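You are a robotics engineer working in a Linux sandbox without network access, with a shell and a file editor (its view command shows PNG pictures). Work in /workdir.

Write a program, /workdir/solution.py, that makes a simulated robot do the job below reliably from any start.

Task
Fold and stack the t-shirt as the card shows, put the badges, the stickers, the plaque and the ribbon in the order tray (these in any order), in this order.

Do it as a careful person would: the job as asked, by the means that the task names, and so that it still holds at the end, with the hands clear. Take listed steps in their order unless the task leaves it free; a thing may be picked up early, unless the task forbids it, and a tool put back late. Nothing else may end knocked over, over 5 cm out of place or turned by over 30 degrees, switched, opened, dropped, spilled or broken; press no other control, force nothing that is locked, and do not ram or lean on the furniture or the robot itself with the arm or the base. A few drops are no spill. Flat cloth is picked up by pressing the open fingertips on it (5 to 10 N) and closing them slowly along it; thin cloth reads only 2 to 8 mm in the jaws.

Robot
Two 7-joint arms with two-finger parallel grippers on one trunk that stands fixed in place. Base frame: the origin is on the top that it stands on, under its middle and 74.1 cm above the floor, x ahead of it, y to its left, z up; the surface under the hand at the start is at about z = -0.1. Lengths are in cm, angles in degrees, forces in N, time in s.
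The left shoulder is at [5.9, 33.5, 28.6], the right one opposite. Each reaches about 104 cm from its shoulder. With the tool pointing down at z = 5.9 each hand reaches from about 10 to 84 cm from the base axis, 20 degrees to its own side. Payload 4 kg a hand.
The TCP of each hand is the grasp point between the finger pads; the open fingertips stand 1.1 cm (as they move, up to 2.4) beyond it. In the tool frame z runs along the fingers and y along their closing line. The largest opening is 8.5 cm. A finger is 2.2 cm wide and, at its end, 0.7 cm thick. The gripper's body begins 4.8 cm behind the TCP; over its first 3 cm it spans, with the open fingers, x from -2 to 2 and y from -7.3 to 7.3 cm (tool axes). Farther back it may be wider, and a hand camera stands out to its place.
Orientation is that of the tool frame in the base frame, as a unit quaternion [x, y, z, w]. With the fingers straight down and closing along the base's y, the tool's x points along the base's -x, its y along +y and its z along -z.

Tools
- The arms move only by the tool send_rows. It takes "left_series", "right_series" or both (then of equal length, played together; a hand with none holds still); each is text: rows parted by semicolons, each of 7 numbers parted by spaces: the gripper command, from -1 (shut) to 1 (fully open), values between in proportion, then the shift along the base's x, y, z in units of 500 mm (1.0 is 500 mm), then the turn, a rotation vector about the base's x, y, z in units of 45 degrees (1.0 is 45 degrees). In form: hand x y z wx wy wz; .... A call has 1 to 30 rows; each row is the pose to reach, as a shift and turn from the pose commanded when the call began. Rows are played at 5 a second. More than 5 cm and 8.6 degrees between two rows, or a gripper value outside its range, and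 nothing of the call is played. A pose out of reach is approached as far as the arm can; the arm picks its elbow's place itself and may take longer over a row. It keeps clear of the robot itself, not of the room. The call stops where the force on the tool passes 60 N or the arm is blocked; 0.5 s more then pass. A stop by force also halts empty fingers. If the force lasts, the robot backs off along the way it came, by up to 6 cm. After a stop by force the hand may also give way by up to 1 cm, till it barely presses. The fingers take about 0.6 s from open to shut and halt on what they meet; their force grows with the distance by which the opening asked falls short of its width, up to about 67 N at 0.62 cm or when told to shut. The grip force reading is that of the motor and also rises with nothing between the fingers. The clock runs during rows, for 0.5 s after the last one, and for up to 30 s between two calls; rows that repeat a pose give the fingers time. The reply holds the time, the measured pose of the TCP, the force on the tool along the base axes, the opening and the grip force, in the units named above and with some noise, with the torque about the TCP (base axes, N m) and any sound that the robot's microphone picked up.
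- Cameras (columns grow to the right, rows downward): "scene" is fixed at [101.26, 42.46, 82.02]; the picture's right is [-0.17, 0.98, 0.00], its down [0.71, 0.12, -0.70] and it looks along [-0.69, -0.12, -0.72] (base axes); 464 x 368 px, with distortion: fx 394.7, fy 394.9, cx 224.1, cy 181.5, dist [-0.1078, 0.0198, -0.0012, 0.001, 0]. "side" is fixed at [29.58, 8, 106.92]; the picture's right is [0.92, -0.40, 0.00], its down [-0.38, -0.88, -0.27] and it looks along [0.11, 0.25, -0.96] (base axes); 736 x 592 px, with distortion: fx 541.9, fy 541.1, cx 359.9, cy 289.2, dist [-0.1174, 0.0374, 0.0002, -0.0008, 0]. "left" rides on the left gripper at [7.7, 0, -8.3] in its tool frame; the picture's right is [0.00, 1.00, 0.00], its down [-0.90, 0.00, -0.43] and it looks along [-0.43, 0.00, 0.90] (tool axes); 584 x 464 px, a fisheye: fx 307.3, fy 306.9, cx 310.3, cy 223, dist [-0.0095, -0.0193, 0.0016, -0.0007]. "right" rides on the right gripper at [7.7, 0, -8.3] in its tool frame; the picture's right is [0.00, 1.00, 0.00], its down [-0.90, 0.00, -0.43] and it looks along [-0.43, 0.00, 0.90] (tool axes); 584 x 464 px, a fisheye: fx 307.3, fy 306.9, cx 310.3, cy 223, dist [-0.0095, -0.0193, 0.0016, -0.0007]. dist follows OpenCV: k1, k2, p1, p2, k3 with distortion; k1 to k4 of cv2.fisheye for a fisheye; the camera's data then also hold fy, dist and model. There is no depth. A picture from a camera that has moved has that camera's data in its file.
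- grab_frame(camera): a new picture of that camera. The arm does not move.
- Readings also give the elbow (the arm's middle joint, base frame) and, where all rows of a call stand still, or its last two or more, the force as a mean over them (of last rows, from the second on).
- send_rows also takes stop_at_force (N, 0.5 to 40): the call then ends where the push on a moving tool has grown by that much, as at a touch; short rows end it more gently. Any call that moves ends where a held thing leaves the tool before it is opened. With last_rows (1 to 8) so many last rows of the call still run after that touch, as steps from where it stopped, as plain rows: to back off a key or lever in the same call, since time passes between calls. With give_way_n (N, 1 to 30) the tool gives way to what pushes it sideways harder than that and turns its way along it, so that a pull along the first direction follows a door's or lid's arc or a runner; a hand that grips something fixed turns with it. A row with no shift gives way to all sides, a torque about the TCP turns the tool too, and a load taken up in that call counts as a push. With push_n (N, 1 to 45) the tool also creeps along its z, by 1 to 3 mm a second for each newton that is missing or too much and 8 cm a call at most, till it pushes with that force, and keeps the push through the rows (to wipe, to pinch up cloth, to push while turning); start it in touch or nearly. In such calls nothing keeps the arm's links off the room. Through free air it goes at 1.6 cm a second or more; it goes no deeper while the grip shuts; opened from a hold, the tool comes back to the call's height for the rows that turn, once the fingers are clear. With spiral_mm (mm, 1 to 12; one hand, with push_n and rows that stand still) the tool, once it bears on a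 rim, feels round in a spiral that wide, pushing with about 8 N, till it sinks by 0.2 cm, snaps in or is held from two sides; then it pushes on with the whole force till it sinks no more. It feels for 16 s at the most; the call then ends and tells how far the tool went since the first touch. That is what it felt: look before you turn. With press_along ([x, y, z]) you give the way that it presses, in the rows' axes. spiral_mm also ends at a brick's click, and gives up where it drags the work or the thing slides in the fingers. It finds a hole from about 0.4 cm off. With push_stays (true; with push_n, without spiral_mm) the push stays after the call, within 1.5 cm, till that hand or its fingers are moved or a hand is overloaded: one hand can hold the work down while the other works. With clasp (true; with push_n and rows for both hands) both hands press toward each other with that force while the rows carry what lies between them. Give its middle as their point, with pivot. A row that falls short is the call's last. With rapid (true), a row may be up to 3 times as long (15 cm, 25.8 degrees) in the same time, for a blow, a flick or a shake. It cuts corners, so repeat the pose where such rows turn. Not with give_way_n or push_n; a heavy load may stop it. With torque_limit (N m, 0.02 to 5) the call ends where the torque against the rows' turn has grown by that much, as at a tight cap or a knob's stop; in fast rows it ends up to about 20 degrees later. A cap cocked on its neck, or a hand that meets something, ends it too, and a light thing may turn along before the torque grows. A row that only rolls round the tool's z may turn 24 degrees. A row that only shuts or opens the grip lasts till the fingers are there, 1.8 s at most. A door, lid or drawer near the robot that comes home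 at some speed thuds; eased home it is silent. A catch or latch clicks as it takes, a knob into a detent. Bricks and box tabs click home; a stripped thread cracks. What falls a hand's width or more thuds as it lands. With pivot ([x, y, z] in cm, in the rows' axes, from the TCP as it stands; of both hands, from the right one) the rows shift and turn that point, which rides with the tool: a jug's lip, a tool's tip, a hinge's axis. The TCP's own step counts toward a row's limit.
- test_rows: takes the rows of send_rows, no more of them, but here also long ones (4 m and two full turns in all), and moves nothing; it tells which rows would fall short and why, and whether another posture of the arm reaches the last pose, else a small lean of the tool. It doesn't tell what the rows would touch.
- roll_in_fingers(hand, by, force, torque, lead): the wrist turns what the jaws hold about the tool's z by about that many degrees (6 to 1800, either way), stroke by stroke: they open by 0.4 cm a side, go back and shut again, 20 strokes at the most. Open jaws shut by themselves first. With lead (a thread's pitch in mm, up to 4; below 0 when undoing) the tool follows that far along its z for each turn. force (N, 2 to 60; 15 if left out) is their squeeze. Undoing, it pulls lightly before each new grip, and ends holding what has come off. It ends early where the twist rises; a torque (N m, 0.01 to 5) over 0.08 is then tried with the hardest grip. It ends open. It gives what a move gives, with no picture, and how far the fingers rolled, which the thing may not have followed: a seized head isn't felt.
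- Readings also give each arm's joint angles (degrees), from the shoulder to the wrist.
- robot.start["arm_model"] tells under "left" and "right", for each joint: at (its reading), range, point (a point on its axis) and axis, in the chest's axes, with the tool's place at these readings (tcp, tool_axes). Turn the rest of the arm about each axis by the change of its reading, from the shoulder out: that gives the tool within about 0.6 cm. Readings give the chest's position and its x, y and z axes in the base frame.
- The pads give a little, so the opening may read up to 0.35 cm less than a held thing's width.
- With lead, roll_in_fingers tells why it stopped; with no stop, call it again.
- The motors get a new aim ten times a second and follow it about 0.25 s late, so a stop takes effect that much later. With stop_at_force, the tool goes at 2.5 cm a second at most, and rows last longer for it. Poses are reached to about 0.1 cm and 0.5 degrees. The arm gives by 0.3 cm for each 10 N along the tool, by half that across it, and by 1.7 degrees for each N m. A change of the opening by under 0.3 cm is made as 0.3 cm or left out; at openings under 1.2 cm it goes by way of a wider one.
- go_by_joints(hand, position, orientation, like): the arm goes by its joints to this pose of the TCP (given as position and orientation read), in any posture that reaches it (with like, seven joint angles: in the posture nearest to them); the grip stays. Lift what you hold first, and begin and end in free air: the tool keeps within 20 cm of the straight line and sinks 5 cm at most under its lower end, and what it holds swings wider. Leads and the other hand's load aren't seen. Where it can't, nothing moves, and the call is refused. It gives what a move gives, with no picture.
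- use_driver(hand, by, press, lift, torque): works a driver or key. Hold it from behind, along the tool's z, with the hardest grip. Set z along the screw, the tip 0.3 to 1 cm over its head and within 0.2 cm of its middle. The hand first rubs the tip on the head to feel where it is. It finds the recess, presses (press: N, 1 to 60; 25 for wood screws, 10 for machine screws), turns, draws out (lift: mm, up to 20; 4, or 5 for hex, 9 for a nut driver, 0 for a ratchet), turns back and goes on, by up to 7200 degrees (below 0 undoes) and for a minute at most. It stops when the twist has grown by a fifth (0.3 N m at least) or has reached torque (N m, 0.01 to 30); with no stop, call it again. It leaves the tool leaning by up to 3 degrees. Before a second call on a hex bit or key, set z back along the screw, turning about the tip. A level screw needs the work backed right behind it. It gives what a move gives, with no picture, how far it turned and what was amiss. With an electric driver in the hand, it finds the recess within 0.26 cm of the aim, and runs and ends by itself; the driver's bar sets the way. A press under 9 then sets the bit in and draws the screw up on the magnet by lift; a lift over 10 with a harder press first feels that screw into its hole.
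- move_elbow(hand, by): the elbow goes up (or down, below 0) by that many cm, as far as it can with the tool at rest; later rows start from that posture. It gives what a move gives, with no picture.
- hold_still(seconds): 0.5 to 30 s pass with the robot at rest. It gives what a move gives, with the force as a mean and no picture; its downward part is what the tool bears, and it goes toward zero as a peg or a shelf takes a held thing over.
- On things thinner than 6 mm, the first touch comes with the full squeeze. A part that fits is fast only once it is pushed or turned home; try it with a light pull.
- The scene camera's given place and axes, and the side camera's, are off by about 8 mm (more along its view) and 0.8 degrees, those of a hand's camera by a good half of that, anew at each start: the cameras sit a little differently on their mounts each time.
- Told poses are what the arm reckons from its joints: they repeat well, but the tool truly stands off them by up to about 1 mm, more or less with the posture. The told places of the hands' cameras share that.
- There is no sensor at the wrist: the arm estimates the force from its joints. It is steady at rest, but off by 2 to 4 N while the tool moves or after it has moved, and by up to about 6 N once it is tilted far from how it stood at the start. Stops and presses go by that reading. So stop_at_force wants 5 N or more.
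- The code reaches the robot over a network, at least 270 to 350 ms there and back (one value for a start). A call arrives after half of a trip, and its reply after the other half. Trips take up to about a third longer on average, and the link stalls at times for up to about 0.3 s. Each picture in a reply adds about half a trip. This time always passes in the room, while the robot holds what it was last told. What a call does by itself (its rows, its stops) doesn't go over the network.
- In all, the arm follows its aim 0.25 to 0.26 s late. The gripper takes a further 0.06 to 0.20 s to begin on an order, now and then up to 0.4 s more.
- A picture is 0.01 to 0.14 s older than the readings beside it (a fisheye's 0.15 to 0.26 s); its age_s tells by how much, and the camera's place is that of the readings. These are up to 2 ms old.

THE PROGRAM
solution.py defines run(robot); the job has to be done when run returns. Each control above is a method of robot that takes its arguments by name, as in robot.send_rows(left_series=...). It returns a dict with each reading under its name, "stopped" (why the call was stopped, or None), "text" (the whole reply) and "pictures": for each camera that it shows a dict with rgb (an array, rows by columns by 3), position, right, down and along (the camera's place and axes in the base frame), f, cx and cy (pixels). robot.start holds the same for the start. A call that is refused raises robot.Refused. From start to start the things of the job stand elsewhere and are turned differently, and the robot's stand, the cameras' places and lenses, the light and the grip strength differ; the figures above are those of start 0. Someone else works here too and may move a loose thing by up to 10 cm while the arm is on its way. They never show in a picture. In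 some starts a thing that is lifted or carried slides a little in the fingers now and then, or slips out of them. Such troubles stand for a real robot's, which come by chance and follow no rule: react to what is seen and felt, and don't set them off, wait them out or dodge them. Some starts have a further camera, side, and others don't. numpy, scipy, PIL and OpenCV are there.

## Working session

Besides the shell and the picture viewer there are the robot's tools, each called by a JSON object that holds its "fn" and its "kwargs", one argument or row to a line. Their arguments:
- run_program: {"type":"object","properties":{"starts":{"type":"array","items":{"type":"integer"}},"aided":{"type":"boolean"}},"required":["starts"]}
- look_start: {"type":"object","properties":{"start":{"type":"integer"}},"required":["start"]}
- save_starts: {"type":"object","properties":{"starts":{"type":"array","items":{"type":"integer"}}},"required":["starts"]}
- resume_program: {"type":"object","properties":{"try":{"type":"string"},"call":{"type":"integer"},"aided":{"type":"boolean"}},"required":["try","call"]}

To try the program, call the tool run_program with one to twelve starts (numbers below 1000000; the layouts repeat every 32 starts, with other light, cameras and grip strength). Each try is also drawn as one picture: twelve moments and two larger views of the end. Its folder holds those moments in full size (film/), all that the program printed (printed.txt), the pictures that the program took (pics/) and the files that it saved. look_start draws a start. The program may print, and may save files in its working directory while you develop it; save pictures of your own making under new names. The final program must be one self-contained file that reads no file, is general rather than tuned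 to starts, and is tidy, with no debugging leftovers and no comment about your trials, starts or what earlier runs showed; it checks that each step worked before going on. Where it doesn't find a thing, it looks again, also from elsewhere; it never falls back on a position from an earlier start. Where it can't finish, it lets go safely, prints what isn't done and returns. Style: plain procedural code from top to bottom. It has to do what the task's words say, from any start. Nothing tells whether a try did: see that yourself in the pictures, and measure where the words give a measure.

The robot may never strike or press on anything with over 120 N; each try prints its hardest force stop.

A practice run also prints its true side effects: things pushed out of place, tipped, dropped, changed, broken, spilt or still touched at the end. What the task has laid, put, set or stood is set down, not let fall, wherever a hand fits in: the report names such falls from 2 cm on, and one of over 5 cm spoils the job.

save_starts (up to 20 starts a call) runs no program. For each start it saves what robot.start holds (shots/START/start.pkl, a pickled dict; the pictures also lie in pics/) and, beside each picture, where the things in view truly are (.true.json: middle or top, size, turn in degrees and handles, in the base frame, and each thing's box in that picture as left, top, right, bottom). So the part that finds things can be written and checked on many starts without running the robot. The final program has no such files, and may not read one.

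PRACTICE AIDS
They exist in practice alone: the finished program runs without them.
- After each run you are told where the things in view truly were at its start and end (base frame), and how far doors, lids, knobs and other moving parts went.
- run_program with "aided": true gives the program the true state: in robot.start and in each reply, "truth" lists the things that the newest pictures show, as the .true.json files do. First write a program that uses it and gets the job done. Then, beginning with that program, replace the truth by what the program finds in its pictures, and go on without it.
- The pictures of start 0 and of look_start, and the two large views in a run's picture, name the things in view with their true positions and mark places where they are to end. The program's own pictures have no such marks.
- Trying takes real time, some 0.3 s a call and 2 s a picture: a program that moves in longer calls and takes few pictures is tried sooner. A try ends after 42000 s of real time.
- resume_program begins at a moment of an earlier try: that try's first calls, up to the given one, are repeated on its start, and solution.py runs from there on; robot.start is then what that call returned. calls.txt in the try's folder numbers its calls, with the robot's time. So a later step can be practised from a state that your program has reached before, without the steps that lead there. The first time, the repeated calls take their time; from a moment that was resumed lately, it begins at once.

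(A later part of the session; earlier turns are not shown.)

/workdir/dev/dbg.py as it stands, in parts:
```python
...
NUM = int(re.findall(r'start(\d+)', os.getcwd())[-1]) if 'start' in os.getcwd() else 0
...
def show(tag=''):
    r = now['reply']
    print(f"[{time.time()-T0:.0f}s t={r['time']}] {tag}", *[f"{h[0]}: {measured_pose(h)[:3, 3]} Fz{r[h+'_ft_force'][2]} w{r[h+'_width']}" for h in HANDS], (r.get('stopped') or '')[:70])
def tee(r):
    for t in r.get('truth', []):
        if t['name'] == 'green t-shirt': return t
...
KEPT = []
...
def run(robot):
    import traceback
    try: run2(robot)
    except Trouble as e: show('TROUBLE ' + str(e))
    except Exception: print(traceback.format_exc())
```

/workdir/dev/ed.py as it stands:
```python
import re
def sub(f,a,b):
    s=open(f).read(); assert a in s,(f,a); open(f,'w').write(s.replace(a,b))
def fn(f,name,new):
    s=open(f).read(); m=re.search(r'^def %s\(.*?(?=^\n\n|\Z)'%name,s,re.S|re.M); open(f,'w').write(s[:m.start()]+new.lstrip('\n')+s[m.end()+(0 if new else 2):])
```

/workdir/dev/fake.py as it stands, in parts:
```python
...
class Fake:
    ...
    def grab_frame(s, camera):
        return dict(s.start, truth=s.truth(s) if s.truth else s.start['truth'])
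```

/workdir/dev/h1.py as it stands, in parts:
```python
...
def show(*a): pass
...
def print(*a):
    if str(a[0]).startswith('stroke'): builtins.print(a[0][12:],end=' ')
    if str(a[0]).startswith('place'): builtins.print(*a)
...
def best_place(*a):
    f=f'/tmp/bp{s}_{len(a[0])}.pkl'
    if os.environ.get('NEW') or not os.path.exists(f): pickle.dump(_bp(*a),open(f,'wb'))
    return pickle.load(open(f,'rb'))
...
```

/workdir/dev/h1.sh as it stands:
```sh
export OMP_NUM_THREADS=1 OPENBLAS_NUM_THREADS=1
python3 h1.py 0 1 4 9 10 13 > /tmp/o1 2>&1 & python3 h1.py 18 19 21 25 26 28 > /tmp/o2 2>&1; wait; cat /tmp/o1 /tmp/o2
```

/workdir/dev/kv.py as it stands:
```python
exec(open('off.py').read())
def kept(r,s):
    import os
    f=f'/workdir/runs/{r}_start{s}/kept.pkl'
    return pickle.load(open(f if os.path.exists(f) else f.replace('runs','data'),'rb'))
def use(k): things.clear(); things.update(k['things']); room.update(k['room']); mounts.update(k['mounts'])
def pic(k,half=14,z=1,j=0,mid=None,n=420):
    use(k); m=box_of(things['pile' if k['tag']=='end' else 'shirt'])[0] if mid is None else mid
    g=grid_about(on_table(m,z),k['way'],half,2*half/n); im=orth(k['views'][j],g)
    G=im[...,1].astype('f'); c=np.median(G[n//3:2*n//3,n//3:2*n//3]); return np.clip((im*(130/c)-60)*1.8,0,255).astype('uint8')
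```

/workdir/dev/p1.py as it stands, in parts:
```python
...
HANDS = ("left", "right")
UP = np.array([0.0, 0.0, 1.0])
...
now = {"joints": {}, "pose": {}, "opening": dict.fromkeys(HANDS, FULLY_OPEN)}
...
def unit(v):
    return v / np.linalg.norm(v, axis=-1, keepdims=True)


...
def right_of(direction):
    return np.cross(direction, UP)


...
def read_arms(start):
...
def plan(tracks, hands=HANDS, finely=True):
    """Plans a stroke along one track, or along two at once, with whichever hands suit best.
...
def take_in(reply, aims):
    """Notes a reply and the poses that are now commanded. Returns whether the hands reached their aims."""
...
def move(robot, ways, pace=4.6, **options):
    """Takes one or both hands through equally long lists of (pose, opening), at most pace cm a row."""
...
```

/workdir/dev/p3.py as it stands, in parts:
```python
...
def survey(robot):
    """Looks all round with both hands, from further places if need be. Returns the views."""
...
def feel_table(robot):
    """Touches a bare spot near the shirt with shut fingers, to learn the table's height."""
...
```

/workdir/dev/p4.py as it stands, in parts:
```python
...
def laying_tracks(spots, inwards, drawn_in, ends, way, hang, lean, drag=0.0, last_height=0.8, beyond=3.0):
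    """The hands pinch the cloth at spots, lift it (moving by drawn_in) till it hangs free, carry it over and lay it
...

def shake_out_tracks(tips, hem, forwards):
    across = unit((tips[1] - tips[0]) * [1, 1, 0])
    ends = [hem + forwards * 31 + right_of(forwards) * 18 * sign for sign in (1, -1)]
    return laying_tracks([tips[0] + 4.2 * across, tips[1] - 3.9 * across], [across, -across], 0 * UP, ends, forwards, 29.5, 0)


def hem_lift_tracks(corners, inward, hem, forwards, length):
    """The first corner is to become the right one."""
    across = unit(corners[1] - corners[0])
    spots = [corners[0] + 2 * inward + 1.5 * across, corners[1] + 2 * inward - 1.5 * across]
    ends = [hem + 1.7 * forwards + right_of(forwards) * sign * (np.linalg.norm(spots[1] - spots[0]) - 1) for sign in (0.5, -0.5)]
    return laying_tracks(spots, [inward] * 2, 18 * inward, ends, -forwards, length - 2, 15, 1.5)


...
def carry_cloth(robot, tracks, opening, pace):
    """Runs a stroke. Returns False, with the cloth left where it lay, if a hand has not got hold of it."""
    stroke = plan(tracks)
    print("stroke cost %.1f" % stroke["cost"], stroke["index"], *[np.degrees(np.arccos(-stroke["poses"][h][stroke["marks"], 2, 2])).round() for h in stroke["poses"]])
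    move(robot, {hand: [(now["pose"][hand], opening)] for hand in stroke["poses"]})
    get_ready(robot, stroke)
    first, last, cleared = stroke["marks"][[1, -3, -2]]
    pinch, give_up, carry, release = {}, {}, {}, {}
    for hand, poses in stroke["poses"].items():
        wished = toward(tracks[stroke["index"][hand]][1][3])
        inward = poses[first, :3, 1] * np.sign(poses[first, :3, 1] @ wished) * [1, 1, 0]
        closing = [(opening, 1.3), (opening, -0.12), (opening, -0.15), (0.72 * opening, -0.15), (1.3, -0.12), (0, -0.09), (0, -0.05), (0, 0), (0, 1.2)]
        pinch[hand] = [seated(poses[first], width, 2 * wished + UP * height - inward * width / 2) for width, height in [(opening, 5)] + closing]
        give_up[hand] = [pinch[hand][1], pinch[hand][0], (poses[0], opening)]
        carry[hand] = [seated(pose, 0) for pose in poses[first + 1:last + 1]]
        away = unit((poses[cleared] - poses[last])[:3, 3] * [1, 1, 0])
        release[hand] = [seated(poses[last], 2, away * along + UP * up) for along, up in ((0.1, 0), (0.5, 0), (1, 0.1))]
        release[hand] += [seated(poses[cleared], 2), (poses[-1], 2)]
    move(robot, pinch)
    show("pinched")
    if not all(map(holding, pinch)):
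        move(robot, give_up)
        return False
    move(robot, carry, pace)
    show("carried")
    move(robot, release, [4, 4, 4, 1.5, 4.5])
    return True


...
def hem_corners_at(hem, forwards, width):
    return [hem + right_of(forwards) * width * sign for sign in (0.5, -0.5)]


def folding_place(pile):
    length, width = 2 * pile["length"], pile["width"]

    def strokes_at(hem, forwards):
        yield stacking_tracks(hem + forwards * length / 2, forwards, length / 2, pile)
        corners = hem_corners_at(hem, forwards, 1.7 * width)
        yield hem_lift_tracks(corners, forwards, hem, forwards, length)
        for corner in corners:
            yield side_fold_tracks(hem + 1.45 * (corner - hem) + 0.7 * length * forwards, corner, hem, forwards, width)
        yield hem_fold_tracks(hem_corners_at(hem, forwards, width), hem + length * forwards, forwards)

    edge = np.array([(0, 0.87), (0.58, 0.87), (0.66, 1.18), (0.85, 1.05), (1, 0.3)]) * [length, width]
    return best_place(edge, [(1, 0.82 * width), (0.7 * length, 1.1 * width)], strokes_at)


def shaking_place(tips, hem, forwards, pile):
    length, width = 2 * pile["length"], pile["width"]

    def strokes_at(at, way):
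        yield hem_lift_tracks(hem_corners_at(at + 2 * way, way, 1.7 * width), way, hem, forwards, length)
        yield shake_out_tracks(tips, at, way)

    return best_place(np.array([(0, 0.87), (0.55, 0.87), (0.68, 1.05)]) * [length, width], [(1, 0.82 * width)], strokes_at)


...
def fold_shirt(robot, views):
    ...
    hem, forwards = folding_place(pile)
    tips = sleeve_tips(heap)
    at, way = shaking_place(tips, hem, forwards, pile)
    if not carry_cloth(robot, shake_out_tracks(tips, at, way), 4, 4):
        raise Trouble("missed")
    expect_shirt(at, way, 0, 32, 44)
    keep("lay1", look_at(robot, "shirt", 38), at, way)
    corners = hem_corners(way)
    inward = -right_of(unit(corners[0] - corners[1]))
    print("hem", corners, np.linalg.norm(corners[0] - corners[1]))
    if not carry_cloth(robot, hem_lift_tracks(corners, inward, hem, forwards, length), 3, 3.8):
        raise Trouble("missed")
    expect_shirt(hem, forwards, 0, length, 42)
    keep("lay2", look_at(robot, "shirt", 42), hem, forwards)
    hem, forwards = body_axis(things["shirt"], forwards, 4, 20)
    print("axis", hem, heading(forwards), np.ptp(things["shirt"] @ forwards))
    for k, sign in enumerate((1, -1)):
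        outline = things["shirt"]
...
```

```bash
cd /workdir/dev; cat > x.py <<'E'
from ed import *
fn('p4.py','shake_out_tracks','''
def shake_out_tracks(tips, hem, forwards):
    """The sleeves stick out of the heap on both sides. The shirt hangs a little askew from them."""
    across = unit((tips[1] - tips[0]) * [1, 1, 0])
    ends = hem + np.array([(22.7, 16.4), (28.4, -19.2)]) @ [forwards, right_of(forwards)]
    way = right_of(unit(ends[1] - ends[0]))
    return laying_tracks([tips[0] + 4.2 * across, tips[1] - 3.9 * across], [across, -across], 0 * UP, ends, way, 29.5, 0)
''')
sub('p4.py','def hem_lift_tracks(corners, inward, hem, forwards, length):\n    """The first corner is to become the right one."""\n    across = unit(corners[1] - corners[0])\n',
 'def hem_lift_tracks(corners, inward, hem, forwards, length):\n    """The first corner is to become the right one."""\n    across = unit(corners[1] - corners[0])\n    inward = unit(inward - across * (inward @ across))\n')
sub('p4.py','def folding_place(pile):','def folding_place(pile, lying=None):')
sub('p4.py','yield hem_lift_tracks(corners, forwards, hem, forwards, length)','yield hem_lift_tracks(*(lying or (corners, forwards)), hem, forwards, length)')
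sub('p4.py','hem_corners_at(at + 2 * way, way, 1.7 * width)','hem_corners_at(at, way, 1.7 * width)')
sub('p4.py','[(0, 0.87), (0.55, 0.87), (0.68, 1.05)]','[(0, 0.87), (0.5, 0.87), (0.66, 1.1)]')
sub('p4.py','''    inward = -right_of(unit(corners[0] - corners[1]))
''','''    inward = way
    if plan(hem_lift_tracks(corners, inward, hem, forwards, length))["cost"] > 10:
        hem, forwards = folding_place(pile, (corners, inward))
''')
sub('h1.py',"SH[3]*=","c,s_=np.cos(.152),np.sin(.152); SH[0]=(SH[0]-[6,5.4])@np.array([[c,s_],[-s_,c]]); SH[3]*=")
sub('h1.py',"_{len(a[0])}.pkl","_{len(a[0])}_{stage}.pkl")
E
python3 x.py; time NEW=1 bash h1.sh
```

```text
== 0 place 11.2 [16.  24.6 -0.1] 160.0 [6.1 2.  0.5 0.8 1.4 1.3 5.4] 49
place 3.4 [34.2 16.7 -0.1] 90.0 [1.7 0.  0.7 2.7] 96
2.7 w0.55 | 0.7 w0.28 | 1.3 w0.50 | 1.3 w0.05 | 6.6 w0.28 | 0.5 w0.11 | 257.2
== 1 place 19.7 [ 7.6 -2.8  0. ] 270.0 [8.  2.1 3.3 1.1 7.8 1.8 3.6] 49
place 1.3 [32.5 -2.3  0. ] 180.0 [2.  0.  1.1 0.1] 40
0.1 w0.06 | 1.1 w0.26 | 8.4 w0.15 | 0.1 w0.05 | 3.9 w0.43 | 3.3 w0.15 | 252.0
== 4 place 27.4 [ 14.1 -26.1  -0.2] 20.0 [14.5  7.7  4.1  1.6  1.8  1.5 10.7] 54
place 3.7 [10.4 -2.2 -0.2] 270.0 [2.1 0.  3.2 0.6] 62
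0.6 w0.29 | 4.3 w0.43 | 2.2 w0.10 | 1.7 w0.53 | 17.5 w0.33 | 1.7 w0.30 | 280.0
== 9 place 28.5 [ 11.5 -26.1  -0.2] 20.0 [19.8  7.   2.   3.8  4.2  1.2 10.3] 53
place 11.0 [ 7.6 -2.9 -0.2] 290.0 [2.2 0.2 4.4 6.3] 114
6.3 w0.42 | 4.3 w0.44 | 3.4 w0.13 | 1.1 w0.56 | 10.5 w0.34 | 1.6 w0.36 | 272.3
== 10 place 8.0 [ 41.2 -28.5   0. ] 90.0 [5.2 0.5 3.2 0.9 0.9 1.5 1. ] 105
place 0.4 [40.7 -5.5  0. ] 180.0 [1.7 0.  0.3 0.1] 26
0.1 w0.04 | 0.3 w0.04 | 0.1 w0.04 | 1.7 w0.05 | 1.1 w0.34 | 3.2 w0.44 | 246.1
== 13 place 17.4 [ 13.1 -25.6  -0.3] 20.0 [7.1 0.9 1.5 2.9 2.9 0.7 8.6] 94
place 4.1 [19.  -0.7 -0.3] 270.0 [1.7 0.1 1.1 2.9] 96
2.9 w0.26 | 1.4 w0.42 | 2.5 w0.13 | 0.7 w0.61 | 8.5 w0.30 | 1.5 w0.25 | 274.4
== 18 TROUBLE 0 there is no room to lay out the shirt
== 19 place 5.0 [ 43.8 -25.2  -0.8] 90.0 [3.5 0.4 3.5 0.2 0.  0.4 0.4] 99
place 1.3 [ 23.1 -18.6  -0.8] 0.0 [1.  0.1 0.7 0.5] 61
0.5 w0.38 | 1.1 w0.24 | 0.0 w0.04 | 0.3 w0.05 | 0.9 w0.34 | 3.5 w0.26 | 256.6
== 21 place 12.3 [ 9.2 -2.9 -0.1] 270.0 [3.4 0.  2.5 1.2 5.6 0.1 2.9] 117
place 1.3 [35.5 -0.1 -0.1] 180.0 [1.7 0.  0.8 0.5] 63
0.5 w0.40 | 0.8 w0.35 | 6.3 w0.24 | 0.1 w0.04 | 3.2 w0.28 | 2.5 w0.37 | 242.5
== 25 TROUBLE 0 there is no room to lay out the shirt
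== 26 place 15.5 [40.8 26.4 -0.7] 90.0 [18.1  8.3  3.2  0.9  1.7  0.   1.3] 71
place 0.8 [20.4 17.  -0.7] 180.0 [2.5 0.1 0.6 0.1] 53
0.1 w0.05 | 0.8 w0.36 | 2.2 w0.05 | 0.0 w0.04 | 2.7 w0.31 | 2.8 w0.42 | 247.5
== 28 place 53.6 [ 10.  -28.   -0.9] 20.0 [28.  17.9  9.2  4.9  6.4  2.8 12.4] 116
place 5.2 [13.8 -2.6 -0.9] 270.0 [2.4 0.  3.9 1.3] 41
1.3 w0.22 | 5.0 w0.34 | 5.4 w0.13 | 2.7 w0.35 | 25.7 TROUBLE 4 the arms cannot reach there
real	3m33.720s
user	6m44.851s
sys	0m3.626s
```

```bash
cd /workdir/dev; cat > x.py <<'E'
from ed import *
sub('p4.py','first, last, cleared = stroke["marks"][[1, -3, -2]]','first, ready, last, cleared = stroke["marks"][[1, -7, -3, -2]]')
sub('p4.py','''    move(robot, carry, pace)
    show("carried")''','''    move(robot, {hand: way[:ready - first] for hand, way in carry.items()}, pace)
    show("ready")
    move(robot, {hand: way[ready - first:] for hand, way in carry.items()}, pace)
    show("carried")''')
sub('dbg.py',"(r.get('stopped') or '')[:70])","(r.get('stopped') or '')[:70])\n    if tag in ('ready', 'carried') and len(KEPT) == 5: cv2.imwrite(f's_{tag}.png', ROBOT.grab_frame(camera='scene')['pictures']['scene']['rgb'][..., ::-1])\n    if tag.startswith('TROUBLE'): print(*[now['joints'][h] for h in HANDS], re.findall(r'\\(row.*?\\)', r['text'])[:2])")
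sub('dbg.py',"    import traceback\n","    import traceback\n    global ROBOT; ROBOT = robot\n")
E
python3 x.py; cat > e12.py <<'E'
VAR = {0: (4.2, 5, 30, 0, 1.6, 5), 1: (5, 6, 30, 0, 1.6, 5), 13: (5, 4, 30, 0, 1.6, 5), 26: (3.5, 4.2, 30, 0, 1.6, 4), 10: (4.2, 5, 45, 0, 1.2, 5), 19: (4.2, 5, 15, 0, 1.6, 5),
       8: (4.2, 5, 30, 2, 1.6, 5), 16: (4.2, 5, 30, 0, 2.6, 5), 20: (4.2, 5, 30, -1, 2.1, 3), 9: (4.2, 5, 30, 0, 1.6, 5), 2: (4.2, 5, 55, 0, 1.8, 5), 14: (6, 4, 30, 0, 2.1, 5)}
GRIP_IN, GRIP_OPEN, STACK_LEAN, STACK_DRAG, STACK_END, BEYOND = VAR[NUM % 32]
def run2(robot):
    print(VAR[NUM % 32])
    read_arms(robot.start); take_in(robot.start, {})
    views = survey(robot); show('surveyed')
    feel_table(robot)
    fold_shirt(robot, views)
    cv2.imwrite('s_end.png', robot.grab_frame(camera='scene')['pictures']['scene']['rgb'][..., ::-1])
E
python3 h1.py 19; bash mk.sh p1.py p2.py p3.py p4.py p5.py dbg.py e12.py
```

```text
== 19 0.5 w0.38 | 1.1 w0.24 | 0.0 w0.04 | 0.3 w0.05 | 0.9 w0.34 | 3.5 w0.26 | 261.4
```

{"fn": "run_program", "kwargs": {
  "starts": [0,1,13,26,10,19,8,16,20,9,2,14],
  "aided": true
}}

```text
start 0: the program ran to its end; ended at 469 s after 184 calls; force stops 0; side effects: none; picture: runs/016_start0/film.png
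truly, at the start (base frame, cm): green t-shirt middle [19.3, 19.2, 3.1], its own corners (two of the hem, then the upper outer ends) [[25.7, 14.5, 0.1], [19.6, 18.5, 0.1], [21.8, 30.0, 0.0], [18.6, 9.8, 0.0]], the middle of its top edge [14.3, 26.3, 0.4], 21% lying open; badges middle [38.5, 32.8, 1.2], turned 133.0 degrees; order tray top [33.2, 52.4, 0.4], turned 56.0 degrees; stickers middle [63.5, 36.4, 1.7], turned 133.0 degrees; plaque middle [49.9, 39.4, 0.9], turned 130.0 degrees; ribbon middle [60.0, 41.8, 1.2], turned -51.0 degrees; folded green t-shirt middle [57.1, 21.8, 2.9]; order tray middle [33.2, 52.4, 1.5], turned 56.0 degrees; folded green t-shirt middle [56.2, 21.8, 0.9]
truly, at the end (base frame, cm): green t-shirt middle [62.4, 21.9, 5.1], its own corners (two of the hem, then the upper outer ends) [[47.5, 24.0, 6.8], [53.6, 29.4, 6.9], [61.8, 17.7, 5.2], [64.2, 24.2, 6.4]], the middle of its top edge [66.9, 28.9, 5.2], 30% lying open; badges middle [39.1, 33.4, 1.2], turned 133.0 degrees; order tray top [33.2, 52.4, 0.4], turned 56.0 degrees; stickers middle [63.5, 36.4, 1.7], turned 133.0 degrees; plaque middle [49.9, 39.4, 0.9], turned 130.0 degrees; ribbon middle [60.0, 41.8, 1.2], turned -51.0 degrees; folded green t-shirt middle [57.1, 21.9, 2.7]; folded green t-shirt middle [56.2, 21.9, 0.8]

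start 1: the program ran to its end; ended at 393 s after 140 calls; force stops 0; side effects: none; picture: runs/016_start1/film.png
truly, at the start (base frame, cm): green t-shirt middle [29.1, -14.9, 3.2], its own corners (two of the hem, then the upper outer ends) [[26.0, -22.2, 0.1], [28.5, -15.4, 0.1], [40.1, -14.8, 0.1], [19.8, -16.5, 0.1]], the middle of its top edge [34.8, -8.4, 0.5], 21% lying open; badges middle [42.7, -36.7, 1.5], turned 37.0 degrees; order tray top [61.4, -33.7, 0.4], turned -43.0 degrees; stickers middle [48.5, -40.5, 1.7], turned -39.0 degrees; plaque middle [52.6, -46.8, 1.1], turned 67.0 degrees; ribbon middle [59.6, -53.2, 1.3], turned -172.0 degrees; folded green t-shirt middle [33.5, -53.8, 3.0]; folded green t-shirt middle [33.3, -53.0, 1.0]; order tray middle [61.4, -33.7, 1.5], turned -43.0 degrees
truly, at the end (base frame, cm): green t-shirt middle [34.9, -58.7, 5.3], its own corners (two of the hem, then the upper outer ends) [[34.4, -44.0, 4.9], [40.8, -49.3, 5.4], [30.3, -56.9, 6.9], [34.3, -59.3, 4.7]], the middle of its top edge [44.1, -62.2, 4.1], 32% lying open; badges middle [42.8, -36.5, 1.5], turned 39.0 degrees; order tray top [61.4, -33.7, 0.4], turned -43.0 degrees; stickers middle [48.5, -40.5, 1.7], turned -39.0 degrees; plaque middle [52.6, -46.8, 1.1], turned 67.0 degrees; ribbon middle [59.6, -53.2, 1.3], turned -172.0 degrees; folded green t-shirt middle [33.5, -53.9, 2.9]; folded green t-shirt middle [33.3, -53.0, 0.9]; order tray middle [61.4, -33.7, 1.5], turned -43.0 degrees

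start 13: the program ran to its end; ended at 427 s after 150 calls; force stops 0; side effects: none; picture: runs/016_start13/film.png
truly, at the start (base frame, cm): green t-shirt middle [20.7, -1.1, 2.8], its own corners (two of the hem, then the upper outer ends) [[16.3, -7.7, -0.2], [20.0, -1.4, -0.2], [31.6, -3.1, -0.2], [11.3, -0.9, -0.2]], the middle of its top edge [27.6, 4.2, 0.2], 20% lying open; badges middle [38.2, -28.9, 1.1], turned 48.0 degrees; order tray top [59.6, -29.9, 0.1], turned -42.0 degrees; stickers middle [42.5, -36.8, 1.3], turned -50.0 degrees; plaque middle [49.9, -40.8, 0.7], turned 39.0 degrees; ribbon middle [54.2, -45.9, 1.1], turned 102.0 degrees; folded green t-shirt middle [29.9, -47.2, 2.7]; folded green t-shirt middle [29.8, -46.3, 0.7]; order tray middle [59.6, -29.9, 1.1], turned -42.0 degrees
truly, at the end (base frame, cm): green t-shirt middle [28.6, -52.7, 4.6], its own corners (two of the hem, then the upper outer ends) [[32.6, -38.2, 5.6], [37.6, -45.2, 6.5], [26.4, -50.4, 6.7], [28.6, -54.8, 7.9]], the middle of its top edge [35.0, -60.3, 4.5], 33% lying open; badges middle [38.2, -28.9, 1.1], turned 48.0 degrees; order tray top [59.6, -29.9, 0.1], turned -42.0 degrees; stickers middle [42.5, -36.8, 1.3], turned -50.0 degrees; plaque middle [49.9, -40.8, 0.7], turned 39.0 degrees; ribbon middle [54.2, -45.9, 1.1], turned 102.0 degrees; folded green t-shirt middle [30.1, -47.1, 2.6]; folded green t-shirt middle [29.9, -46.3, 0.6]

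start 26: the program ran to its end; ended at 433 s after 159 calls; force stops 0; side effects: none; picture: runs/016_start26/film.png
truly, at the start (base frame, cm): green t-shirt middle [24.1, 11.9, 2.5], its own corners (two of the hem, then the upper outer ends) [[28.8, 5.5, -0.6], [24.1, 11.2, -0.6], [29.6, 21.5, -0.6], [20.6, 3.1, -0.6]], the middle of its top edge [21.4, 20.2, -0.2], 20% lying open; badges middle [39.6, 33.4, 0.8], turned 136.0 degrees; order tray top [33.4, 53.3, -0.3], turned 25.0 degrees; stickers middle [42.5, 39.6, 0.9], turned 59.0 degrees; plaque middle [50.0, 45.6, 0.3], turned 140.0 degrees; ribbon middle [54.1, 52.8, 0.6], turned 60.0 degrees; order tray middle [33.4, 53.3, 0.7], turned 25.0 degrees; folded green t-shirt middle [59.1, 30.0, 2.3]; folded green t-shirt middle [58.3, 29.9, 0.3]
truly, at the end (base frame, cm): green t-shirt middle [58.0, 23.2, 3.2], its own corners (two of the hem, then the upper outer ends) [[48.1, 32.0, 4.8], [54.7, 38.6, 5.3], [56.5, 17.8, 2.6], [61.2, 15.4, 0.8]], the middle of its top edge [54.7, 8.5, -0.5], 40% lying open; badges middle [39.7, 33.5, 0.8], turned 135.0 degrees; order tray top [33.4, 53.3, -0.3], turned 25.0 degrees; stickers middle [42.5, 39.6, 0.9], turned 59.0 degrees; plaque middle [50.0, 45.6, 0.3], turned 140.0 degrees; ribbon middle [54.1, 52.8, 0.6], turned 60.0 degrees; folded green t-shirt middle [59.2, 30.0, 2.2]; folded green t-shirt middle [58.3, 29.9, 0.2]

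start 10: the program ran to its end; ended at 425 s after 149 calls; force stops 0; side effects: none; picture: runs/016_start10/film.png
truly, at the start (base frame, cm): green t-shirt middle [33.6, -21.6, 3.1], its own corners (two of the hem, then the upper outer ends) [[26.0, -24.1, 0.1], [32.8, -21.4, 0.1], [40.8, -29.9, 0.1], [26.3, -15.6, 0.1]], the middle of its top edge [42.3, -21.7, 0.5], 21% lying open; badges middle [47.3, -40.9, 1.3], turned 47.0 degrees; order tray top [62.3, -36.1, 0.3], turned -44.0 degrees; stickers middle [47.5, -49.6, 1.4], turned 131.0 degrees; plaque middle [59.5, -55.6, 1.0], turned -49.0 degrees; ribbon middle [49.9, -70.9, 1.3], turned -81.0 degrees; folded green t-shirt middle [36.8, -63.1, 2.9]; folded green t-shirt middle [36.8, -62.2, 0.9]; order tray middle [62.3, -36.1, 1.3], turned -44.0 degrees
truly, at the end (base frame, cm): green t-shirt middle [31.7, -59.6, 4.2], its own corners (two of the hem, then the upper outer ends) [[41.7, -53.6, 6.2], [44.8, -59.5, 5.9], [29.6, -52.4, 1.9], [24.1, -58.8, 1.7]], the middle of its top edge [20.8, -50.8, 0.3], 36% lying open; badges middle [47.3, -40.9, 1.3], turned 47.0 degrees; order tray top [62.3, -36.1, 0.3], turned -44.0 degrees; stickers middle [47.5, -49.6, 1.4], turned 131.0 degrees; plaque middle [59.5, -55.6, 1.0], turned -49.0 degrees; ribbon middle [49.9, -70.9, 1.3], turned -81.0 degrees; folded green t-shirt middle [36.8, -63.1, 2.9]; folded green t-shirt middle [36.8, -62.2, 0.9]

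start 19: the program ran to its end; ended at 442 s after 148 calls; force stops 0; side effects: none; picture: runs/016_start19/film.png
truly, at the start (base frame, cm): green t-shirt middle [38.0, -21.8, 2.4], its own corners (two of the hem, then the upper outer ends) [[32.9, -27.9, -0.6], [37.2, -22.0, -0.6], [48.6, -24.9, -0.7], [28.6, -20.5, -0.7]], the middle of its top edge [45.4, -17.2, -0.3], 21% lying open; badges middle [49.9, -41.2, 0.6], turned 39.0 degrees; order tray top [70.9, -35.2, -0.4], turned -75.0 degrees; stickers middle [54.5, -49.3, 0.8], turned -33.0 degrees; plaque middle [62.6, -54.4, 0.3], turned 25.0 degrees; ribbon middle [57.3, -71.5, 0.4], turned -105.0 degrees; folded green t-shirt middle [44.2, -62.7, 2.2]; folded green t-shirt middle [44.1, -61.8, 0.2]
truly, at the end (base frame, cm): green t-shirt middle [37.4, -60.2, 3.2], its own corners (two of the hem, then the upper outer ends) [[47.9, -54.6, 4.5], [52.0, -59.9, 6.0], [34.1, -54.0, 1.2], [30.3, -61.2, 2.0]], the middle of its top edge [25.6, -52.6, -0.4], 36% lying open; badges middle [49.9, -41.2, 0.6], turned 39.0 degrees; order tray top [70.9, -35.2, -0.4], turned -75.0 degrees; stickers middle [54.5, -49.3, 0.8], turned -33.0 degrees; plaque middle [62.6, -54.4, 0.3], turned 25.0 degrees; ribbon middle [57.3, -71.5, 0.4], turned -105.0 degrees; folded green t-shirt middle [44.2, -62.8, 2.1]; folded green t-shirt middle [44.1, -61.8, 0.2]

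start 8: the program ran to its end; ended at 60 s after 30 calls; force stops 0; side effects: none; picture: runs/016_start8/film.png
truly, at the start (base frame, cm): green t-shirt middle [32.3, -27.6, 2.9], its own corners (two of the hem, then the upper outer ends) [[27.0, -33.5, -0.1], [31.6, -27.8, -0.1], [42.7, -31.2, -0.2], [23.0, -26.0, -0.2]], the middle of its top edge [39.9, -23.4, 0.2], 21% lying open; badges middle [44.9, -44.6, 1.1], turned 49.0 degrees; order tray top [63.1, -39.7, 0.1], turned -49.0 degrees; stickers middle [54.4, -52.1, 1.4], turned -47.0 degrees; plaque middle [60.0, -57.9, 0.8], turned 62.0 degrees; ribbon middle [50.3, -73.7, 1.0], turned -45.0 degrees; folded green t-shirt middle [36.4, -62.3, 2.7]; folded green t-shirt middle [36.4, -61.4, 0.7]
truly, at the end (base frame, cm): green t-shirt middle [32.3, -27.6, 2.9], its own corners (two of the hem, then the upper outer ends) [[27.0, -33.5, -0.1], [31.6, -27.8, -0.1], [42.7, -31.2, -0.2], [23.0, -26.0, -0.2]], the middle of its top edge [39.9, -23.4, 0.2], 21% lying open; badges middle [44.9, -44.6, 1.1], turned 49.0 degrees; order tray top [63.1, -39.7, 0.1], turned -49.0 degrees; stickers middle [54.4, -52.1, 1.4], turned -47.0 degrees; plaque middle [60.0, -57.9, 0.8], turned 62.0 degrees; ribbon middle [50.3, -73.7, 1.0], turned -45.0 degrees; folded green t-shirt middle [36.4, -62.3, 2.7]; folded green t-shirt middle [36.4, -61.4, 0.7]; order tray middle [63.1, -39.7, 1.3], turned -49.0 degrees

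start 16: the program ran to its end; ended at 398 s after 142 calls; force stops 0; side effects: none; picture: runs/016_start16/film.png
truly, at the start (base frame, cm): green t-shirt middle [34.4, -19.9, 3.0], its own corners (two of the hem, then the upper outer ends) [[28.9, -25.7, -0.1], [33.6, -20.1, -0.1], [44.7, -23.6, -0.1], [25.1, -18.1, -0.1]], the middle of its top edge [42.0, -15.8, 0.3], 21% lying open; badges middle [44.7, -41.9, 1.2], turned 38.0 degrees; order tray top [63.7, -36.2, 0.2], turned -16.0 degrees; stickers middle [50.9, -46.0, 1.4], turned -49.0 degrees; plaque middle [54.7, -52.5, 0.8], turned 34.0 degrees; ribbon middle [57.9, -60.0, 1.2], turned 59.0 degrees; folded green t-shirt middle [35.6, -59.1, 2.8]; folded green t-shirt middle [35.6, -58.3, 0.8]
truly, at the end (base frame, cm): green t-shirt middle [33.5, -53.3, 4.3], its own corners (two of the hem, then the upper outer ends) [[39.4, -49.7, 7.1], [42.3, -57.6, 5.8], [31.8, -49.0, 3.1], [31.2, -50.9, 5.3]], the middle of its top edge [32.7, -40.0, 0.4], 26% lying open; badges middle [44.7, -41.9, 1.2], turned 38.0 degrees; order tray top [63.7, -36.2, 0.2], turned -16.0 degrees; stickers middle [50.9, -46.0, 1.4], turned -49.0 degrees; plaque middle [54.7, -52.5, 0.8], turned 34.0 degrees; ribbon middle [57.9, -60.0, 1.2], turned 59.0 degrees; folded green t-shirt middle [35.5, -59.3, 2.7]; folded green t-shirt middle [35.5, -58.3, 0.7]

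start 20: the program ran to its end; ended at 421 s after 142 calls; force stops 0; side effects: none; picture: runs/016_start20/film.png
truly, at the start (base frame, cm): green t-shirt middle [32.0, -17.9, 2.7], its own corners (two of the hem, then the upper outer ends) [[25.9, -22.9, -0.4], [31.2, -18.0, -0.4], [41.8, -23.0, -0.4], [23.0, -14.9, -0.4]], the middle of its top edge [40.1, -14.8, 0.0], 21% lying open; badges middle [45.6, -35.7, 0.9], turned 42.0 degrees; order tray top [59.0, -27.1, -0.1], turned -35.0 degrees; stickers middle [51.5, -39.9, 1.0], turned -39.0 degrees; plaque middle [57.8, -46.5, 0.5], turned 44.0 degrees; ribbon middle [65.4, -52.1, 0.7], turned 51.0 degrees; folded green t-shirt middle [41.5, -56.8, 2.5]; folded green t-shirt middle [41.4, -55.9, 0.5]; order tray middle [59.0, -27.1, 1.0], turned -35.0 degrees
truly, at the end (base frame, cm): green t-shirt middle [39.1, -51.8, 4.0], its own corners (two of the hem, then the upper outer ends) [[44.0, -47.5, 6.7], [49.0, -51.7, 5.3], [34.0, -47.9, 1.4], [39.4, -46.8, 4.4]], the middle of its top edge [37.6, -37.5, 0.7], 30% lying open; badges middle [45.6, -35.7, 0.9], turned 42.0 degrees; order tray top [59.1, -27.2, -0.1], turned -35.0 degrees; stickers middle [51.5, -39.9, 1.0], turned -39.0 degrees; plaque middle [57.8, -46.5, 0.5], turned 44.0 degrees; ribbon middle [65.4, -52.1, 0.7], turned 51.0 degrees; folded green t-shirt middle [41.4, -56.8, 2.4]; folded green t-shirt middle [41.4, -55.9, 0.5]; order tray middle [59.1, -27.2, 1.0], turned -35.0 degrees

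start 9: the program ran to its end; ended at 346 s after 120 calls; force stops 0; side effects: none; picture: runs/016_start9/film.png
truly, at the start (base frame, cm): green t-shirt middle [18.6, -3.4, 3.0], its own corners (two of the hem, then the upper outer ends) [[14.1, -9.9, 0.0], [17.9, -3.7, 0.0], [29.4, -5.6, -0.1], [9.2, -3.0, -0.1]], the middle of its top edge [25.6, 1.8, 0.3], 21% lying open; badges middle [39.7, -29.8, 1.2], turned 23.0 degrees; order tray top [53.8, -18.9, 0.2], turned -26.0 degrees; stickers middle [44.0, -36.6, 1.5], turned -54.0 degrees; plaque middle [50.6, -41.1, 0.9], turned 39.0 degrees; ribbon middle [55.3, -47.6, 1.1], turned -51.0 degrees; folded green t-shirt middle [28.2, -47.9, 2.8]; folded green t-shirt middle [28.1, -47.0, 0.8]; order tray middle [53.8, -18.9, 1.4], turned -26.0 degrees
truly, at the end (base frame, cm): green t-shirt middle [17.9, -4.8, 0.4], its own corners (two of the hem, then the upper outer ends) [[19.0, -27.4, 1.3], [0.8, -21.6, 0.0], [5.5, 5.6, 0.5], [20.3, 4.2, 0.6]], the middle of its top edge [24.0, 14.1, 0.0], 73% lying open; badges middle [39.7, -29.8, 1.2], turned 23.0 degrees; order tray top [53.8, -18.9, 0.2], turned -26.0 degrees; stickers middle [44.0, -36.6, 1.5], turned -54.0 degrees; plaque middle [50.6, -41.1, 0.9], turned 39.0 degrees; ribbon middle [55.3, -47.6, 1.1], turned -51.0 degrees

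start 2: the program ran to its end; ended at 401 s after 140 calls; force stops 0; side effects: none; picture: runs/016_start2/film.png
truly, at the start (base frame, cm): green t-shirt middle [28.9, -10.1, 2.8], its own corners (two of the hem, then the upper outer ends) [[22.2, -14.3, -0.2], [28.1, -10.1, -0.2], [38.0, -16.4, -0.3], [20.4, -6.0, -0.3]], the middle of its top edge [37.3, -8.1, 0.1], 21% lying open; badges middle [42.1, -34.4, 1.1], turned 48.0 degrees; order tray top [61.6, -28.7, 0.0], turned -43.0 degrees; stickers middle [48.3, -39.1, 1.3], turned -83.0 degrees; plaque middle [51.3, -47.1, 0.6], turned 42.0 degrees; ribbon middle [55.8, -53.7, 0.9], turned 13.0 degrees; folded green t-shirt middle [32.6, -54.6, 2.6]; folded green t-shirt middle [32.5, -53.7, 0.6]
truly, at the end (base frame, cm): green t-shirt middle [29.6, -49.5, 3.7], its own corners (two of the hem, then the upper outer ends) [[36.8, -46.6, 6.3], [40.2, -50.0, 5.0], [27.8, -45.5, 2.4], [23.5, -46.6, -0.3]], the middle of its top edge [29.6, -35.9, -0.2], 35% lying open; badges middle [42.1, -34.4, 1.1], turned 48.0 degrees; order tray top [61.6, -28.7, 0.0], turned -43.0 degrees; stickers middle [48.3, -39.1, 1.3], turned -83.0 degrees; plaque middle [51.3, -47.1, 0.6], turned 42.0 degrees; ribbon middle [55.8, -53.7, 0.9], turned 13.0 degrees; folded green t-shirt middle [32.5, -54.7, 2.5]; folded green t-shirt middle [32.5, -53.7, 0.6]

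start 14: the program ran to its end; ended at 519 s after 202 calls; force stops 0; side effects: none; picture: runs/016_start14/film.png
truly, at the start (base frame, cm): green t-shirt middle [26.5, -11.5, 3.1], its own corners (two of the hem, then the upper outer ends) [[20.1, -16.2, 0.1], [25.7, -11.5, 0.1], [36.0, -17.1, 0.1], [17.7, -8.0, 0.1]], the middle of its top edge [34.8, -8.8, 0.5], 21% lying open; badges middle [40.8, -38.3, 1.3], turned 35.0 degrees; order tray top [57.0, -26.9, 0.4], turned -49.0 degrees; stickers middle [51.8, -43.7, 1.6], turned -27.0 degrees; plaque middle [54.4, -52.8, 1.0], turned 60.0 degrees; ribbon middle [48.1, -64.6, 1.4], turned -158.0 degrees; folded green t-shirt middle [31.5, -53.8, 3.0]; folded green t-shirt middle [31.4, -53.0, 1.0]; order tray middle [57.0, -26.9, 1.5], turned -49.0 degrees
truly, at the end (base frame, cm): green t-shirt middle [31.8, -59.8, 4.9], its own corners (two of the hem, then the upper outer ends) [[22.5, -47.2, 3.1], [37.1, -55.0, 7.3], [28.2, -59.6, 6.2], [31.9, -64.3, 7.8]], the middle of its top edge [39.2, -63.7, 2.3], 31% lying open; badges middle [40.8, -38.3, 1.3], turned 35.0 degrees; order tray top [57.3, -27.1, 0.4], turned -48.0 degrees; stickers middle [51.8, -43.7, 1.6], turned -27.0 degrees; plaque middle [54.4, -52.8, 1.0], turned 60.0 degrees; ribbon middle [48.1, -64.6, 1.4], turned -158.0 degrees; folded green t-shirt middle [31.7, -53.7, 2.9]; folded green t-shirt middle [31.4, -52.9, 0.9]; order tray middle [57.3, -27.1, 1.5], turned -48.0 degrees
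```

```bash
cd /workdir; ls; ls runs | tail -30; ls runs/016_start0 2>/dev/null; wc -l dev/p?.py dev/e12.py dev/dbg.py
```

```text
__pycache__
data
dev
pics
runs
shots
solution.py
start0
012_start26
012_start28
013_start11
013_start26
013_start28
014_start0
014_start1
014_start10
014_start11
014_start13
014_start18
014_start19
014_start21
014_start25
014_start26
014_start28
014_start4
015_start19
016_start0
016_start1
016_start10
016_start13
016_start14
016_start16
016_start19
016_start2
016_start20
016_start26
016_start8
016_start9
calls.txt
film
film.png
k00_lay1.png
k01_lay2.png
k02_side.png
k03_side.png
k04_hem.png
k05_end.png
kept.pkl
log.txt
pics
printed.txt
s_carried.png
s_end.png
s_ready.png
solution.py
  411 dev/p1.py
  112 dev/p2.py
  211 dev/p3.py
  288 dev/p4.py
  127 dev/p5.py
   10 dev/e12.py
   45 dev/dbg.py
 1204 total
```

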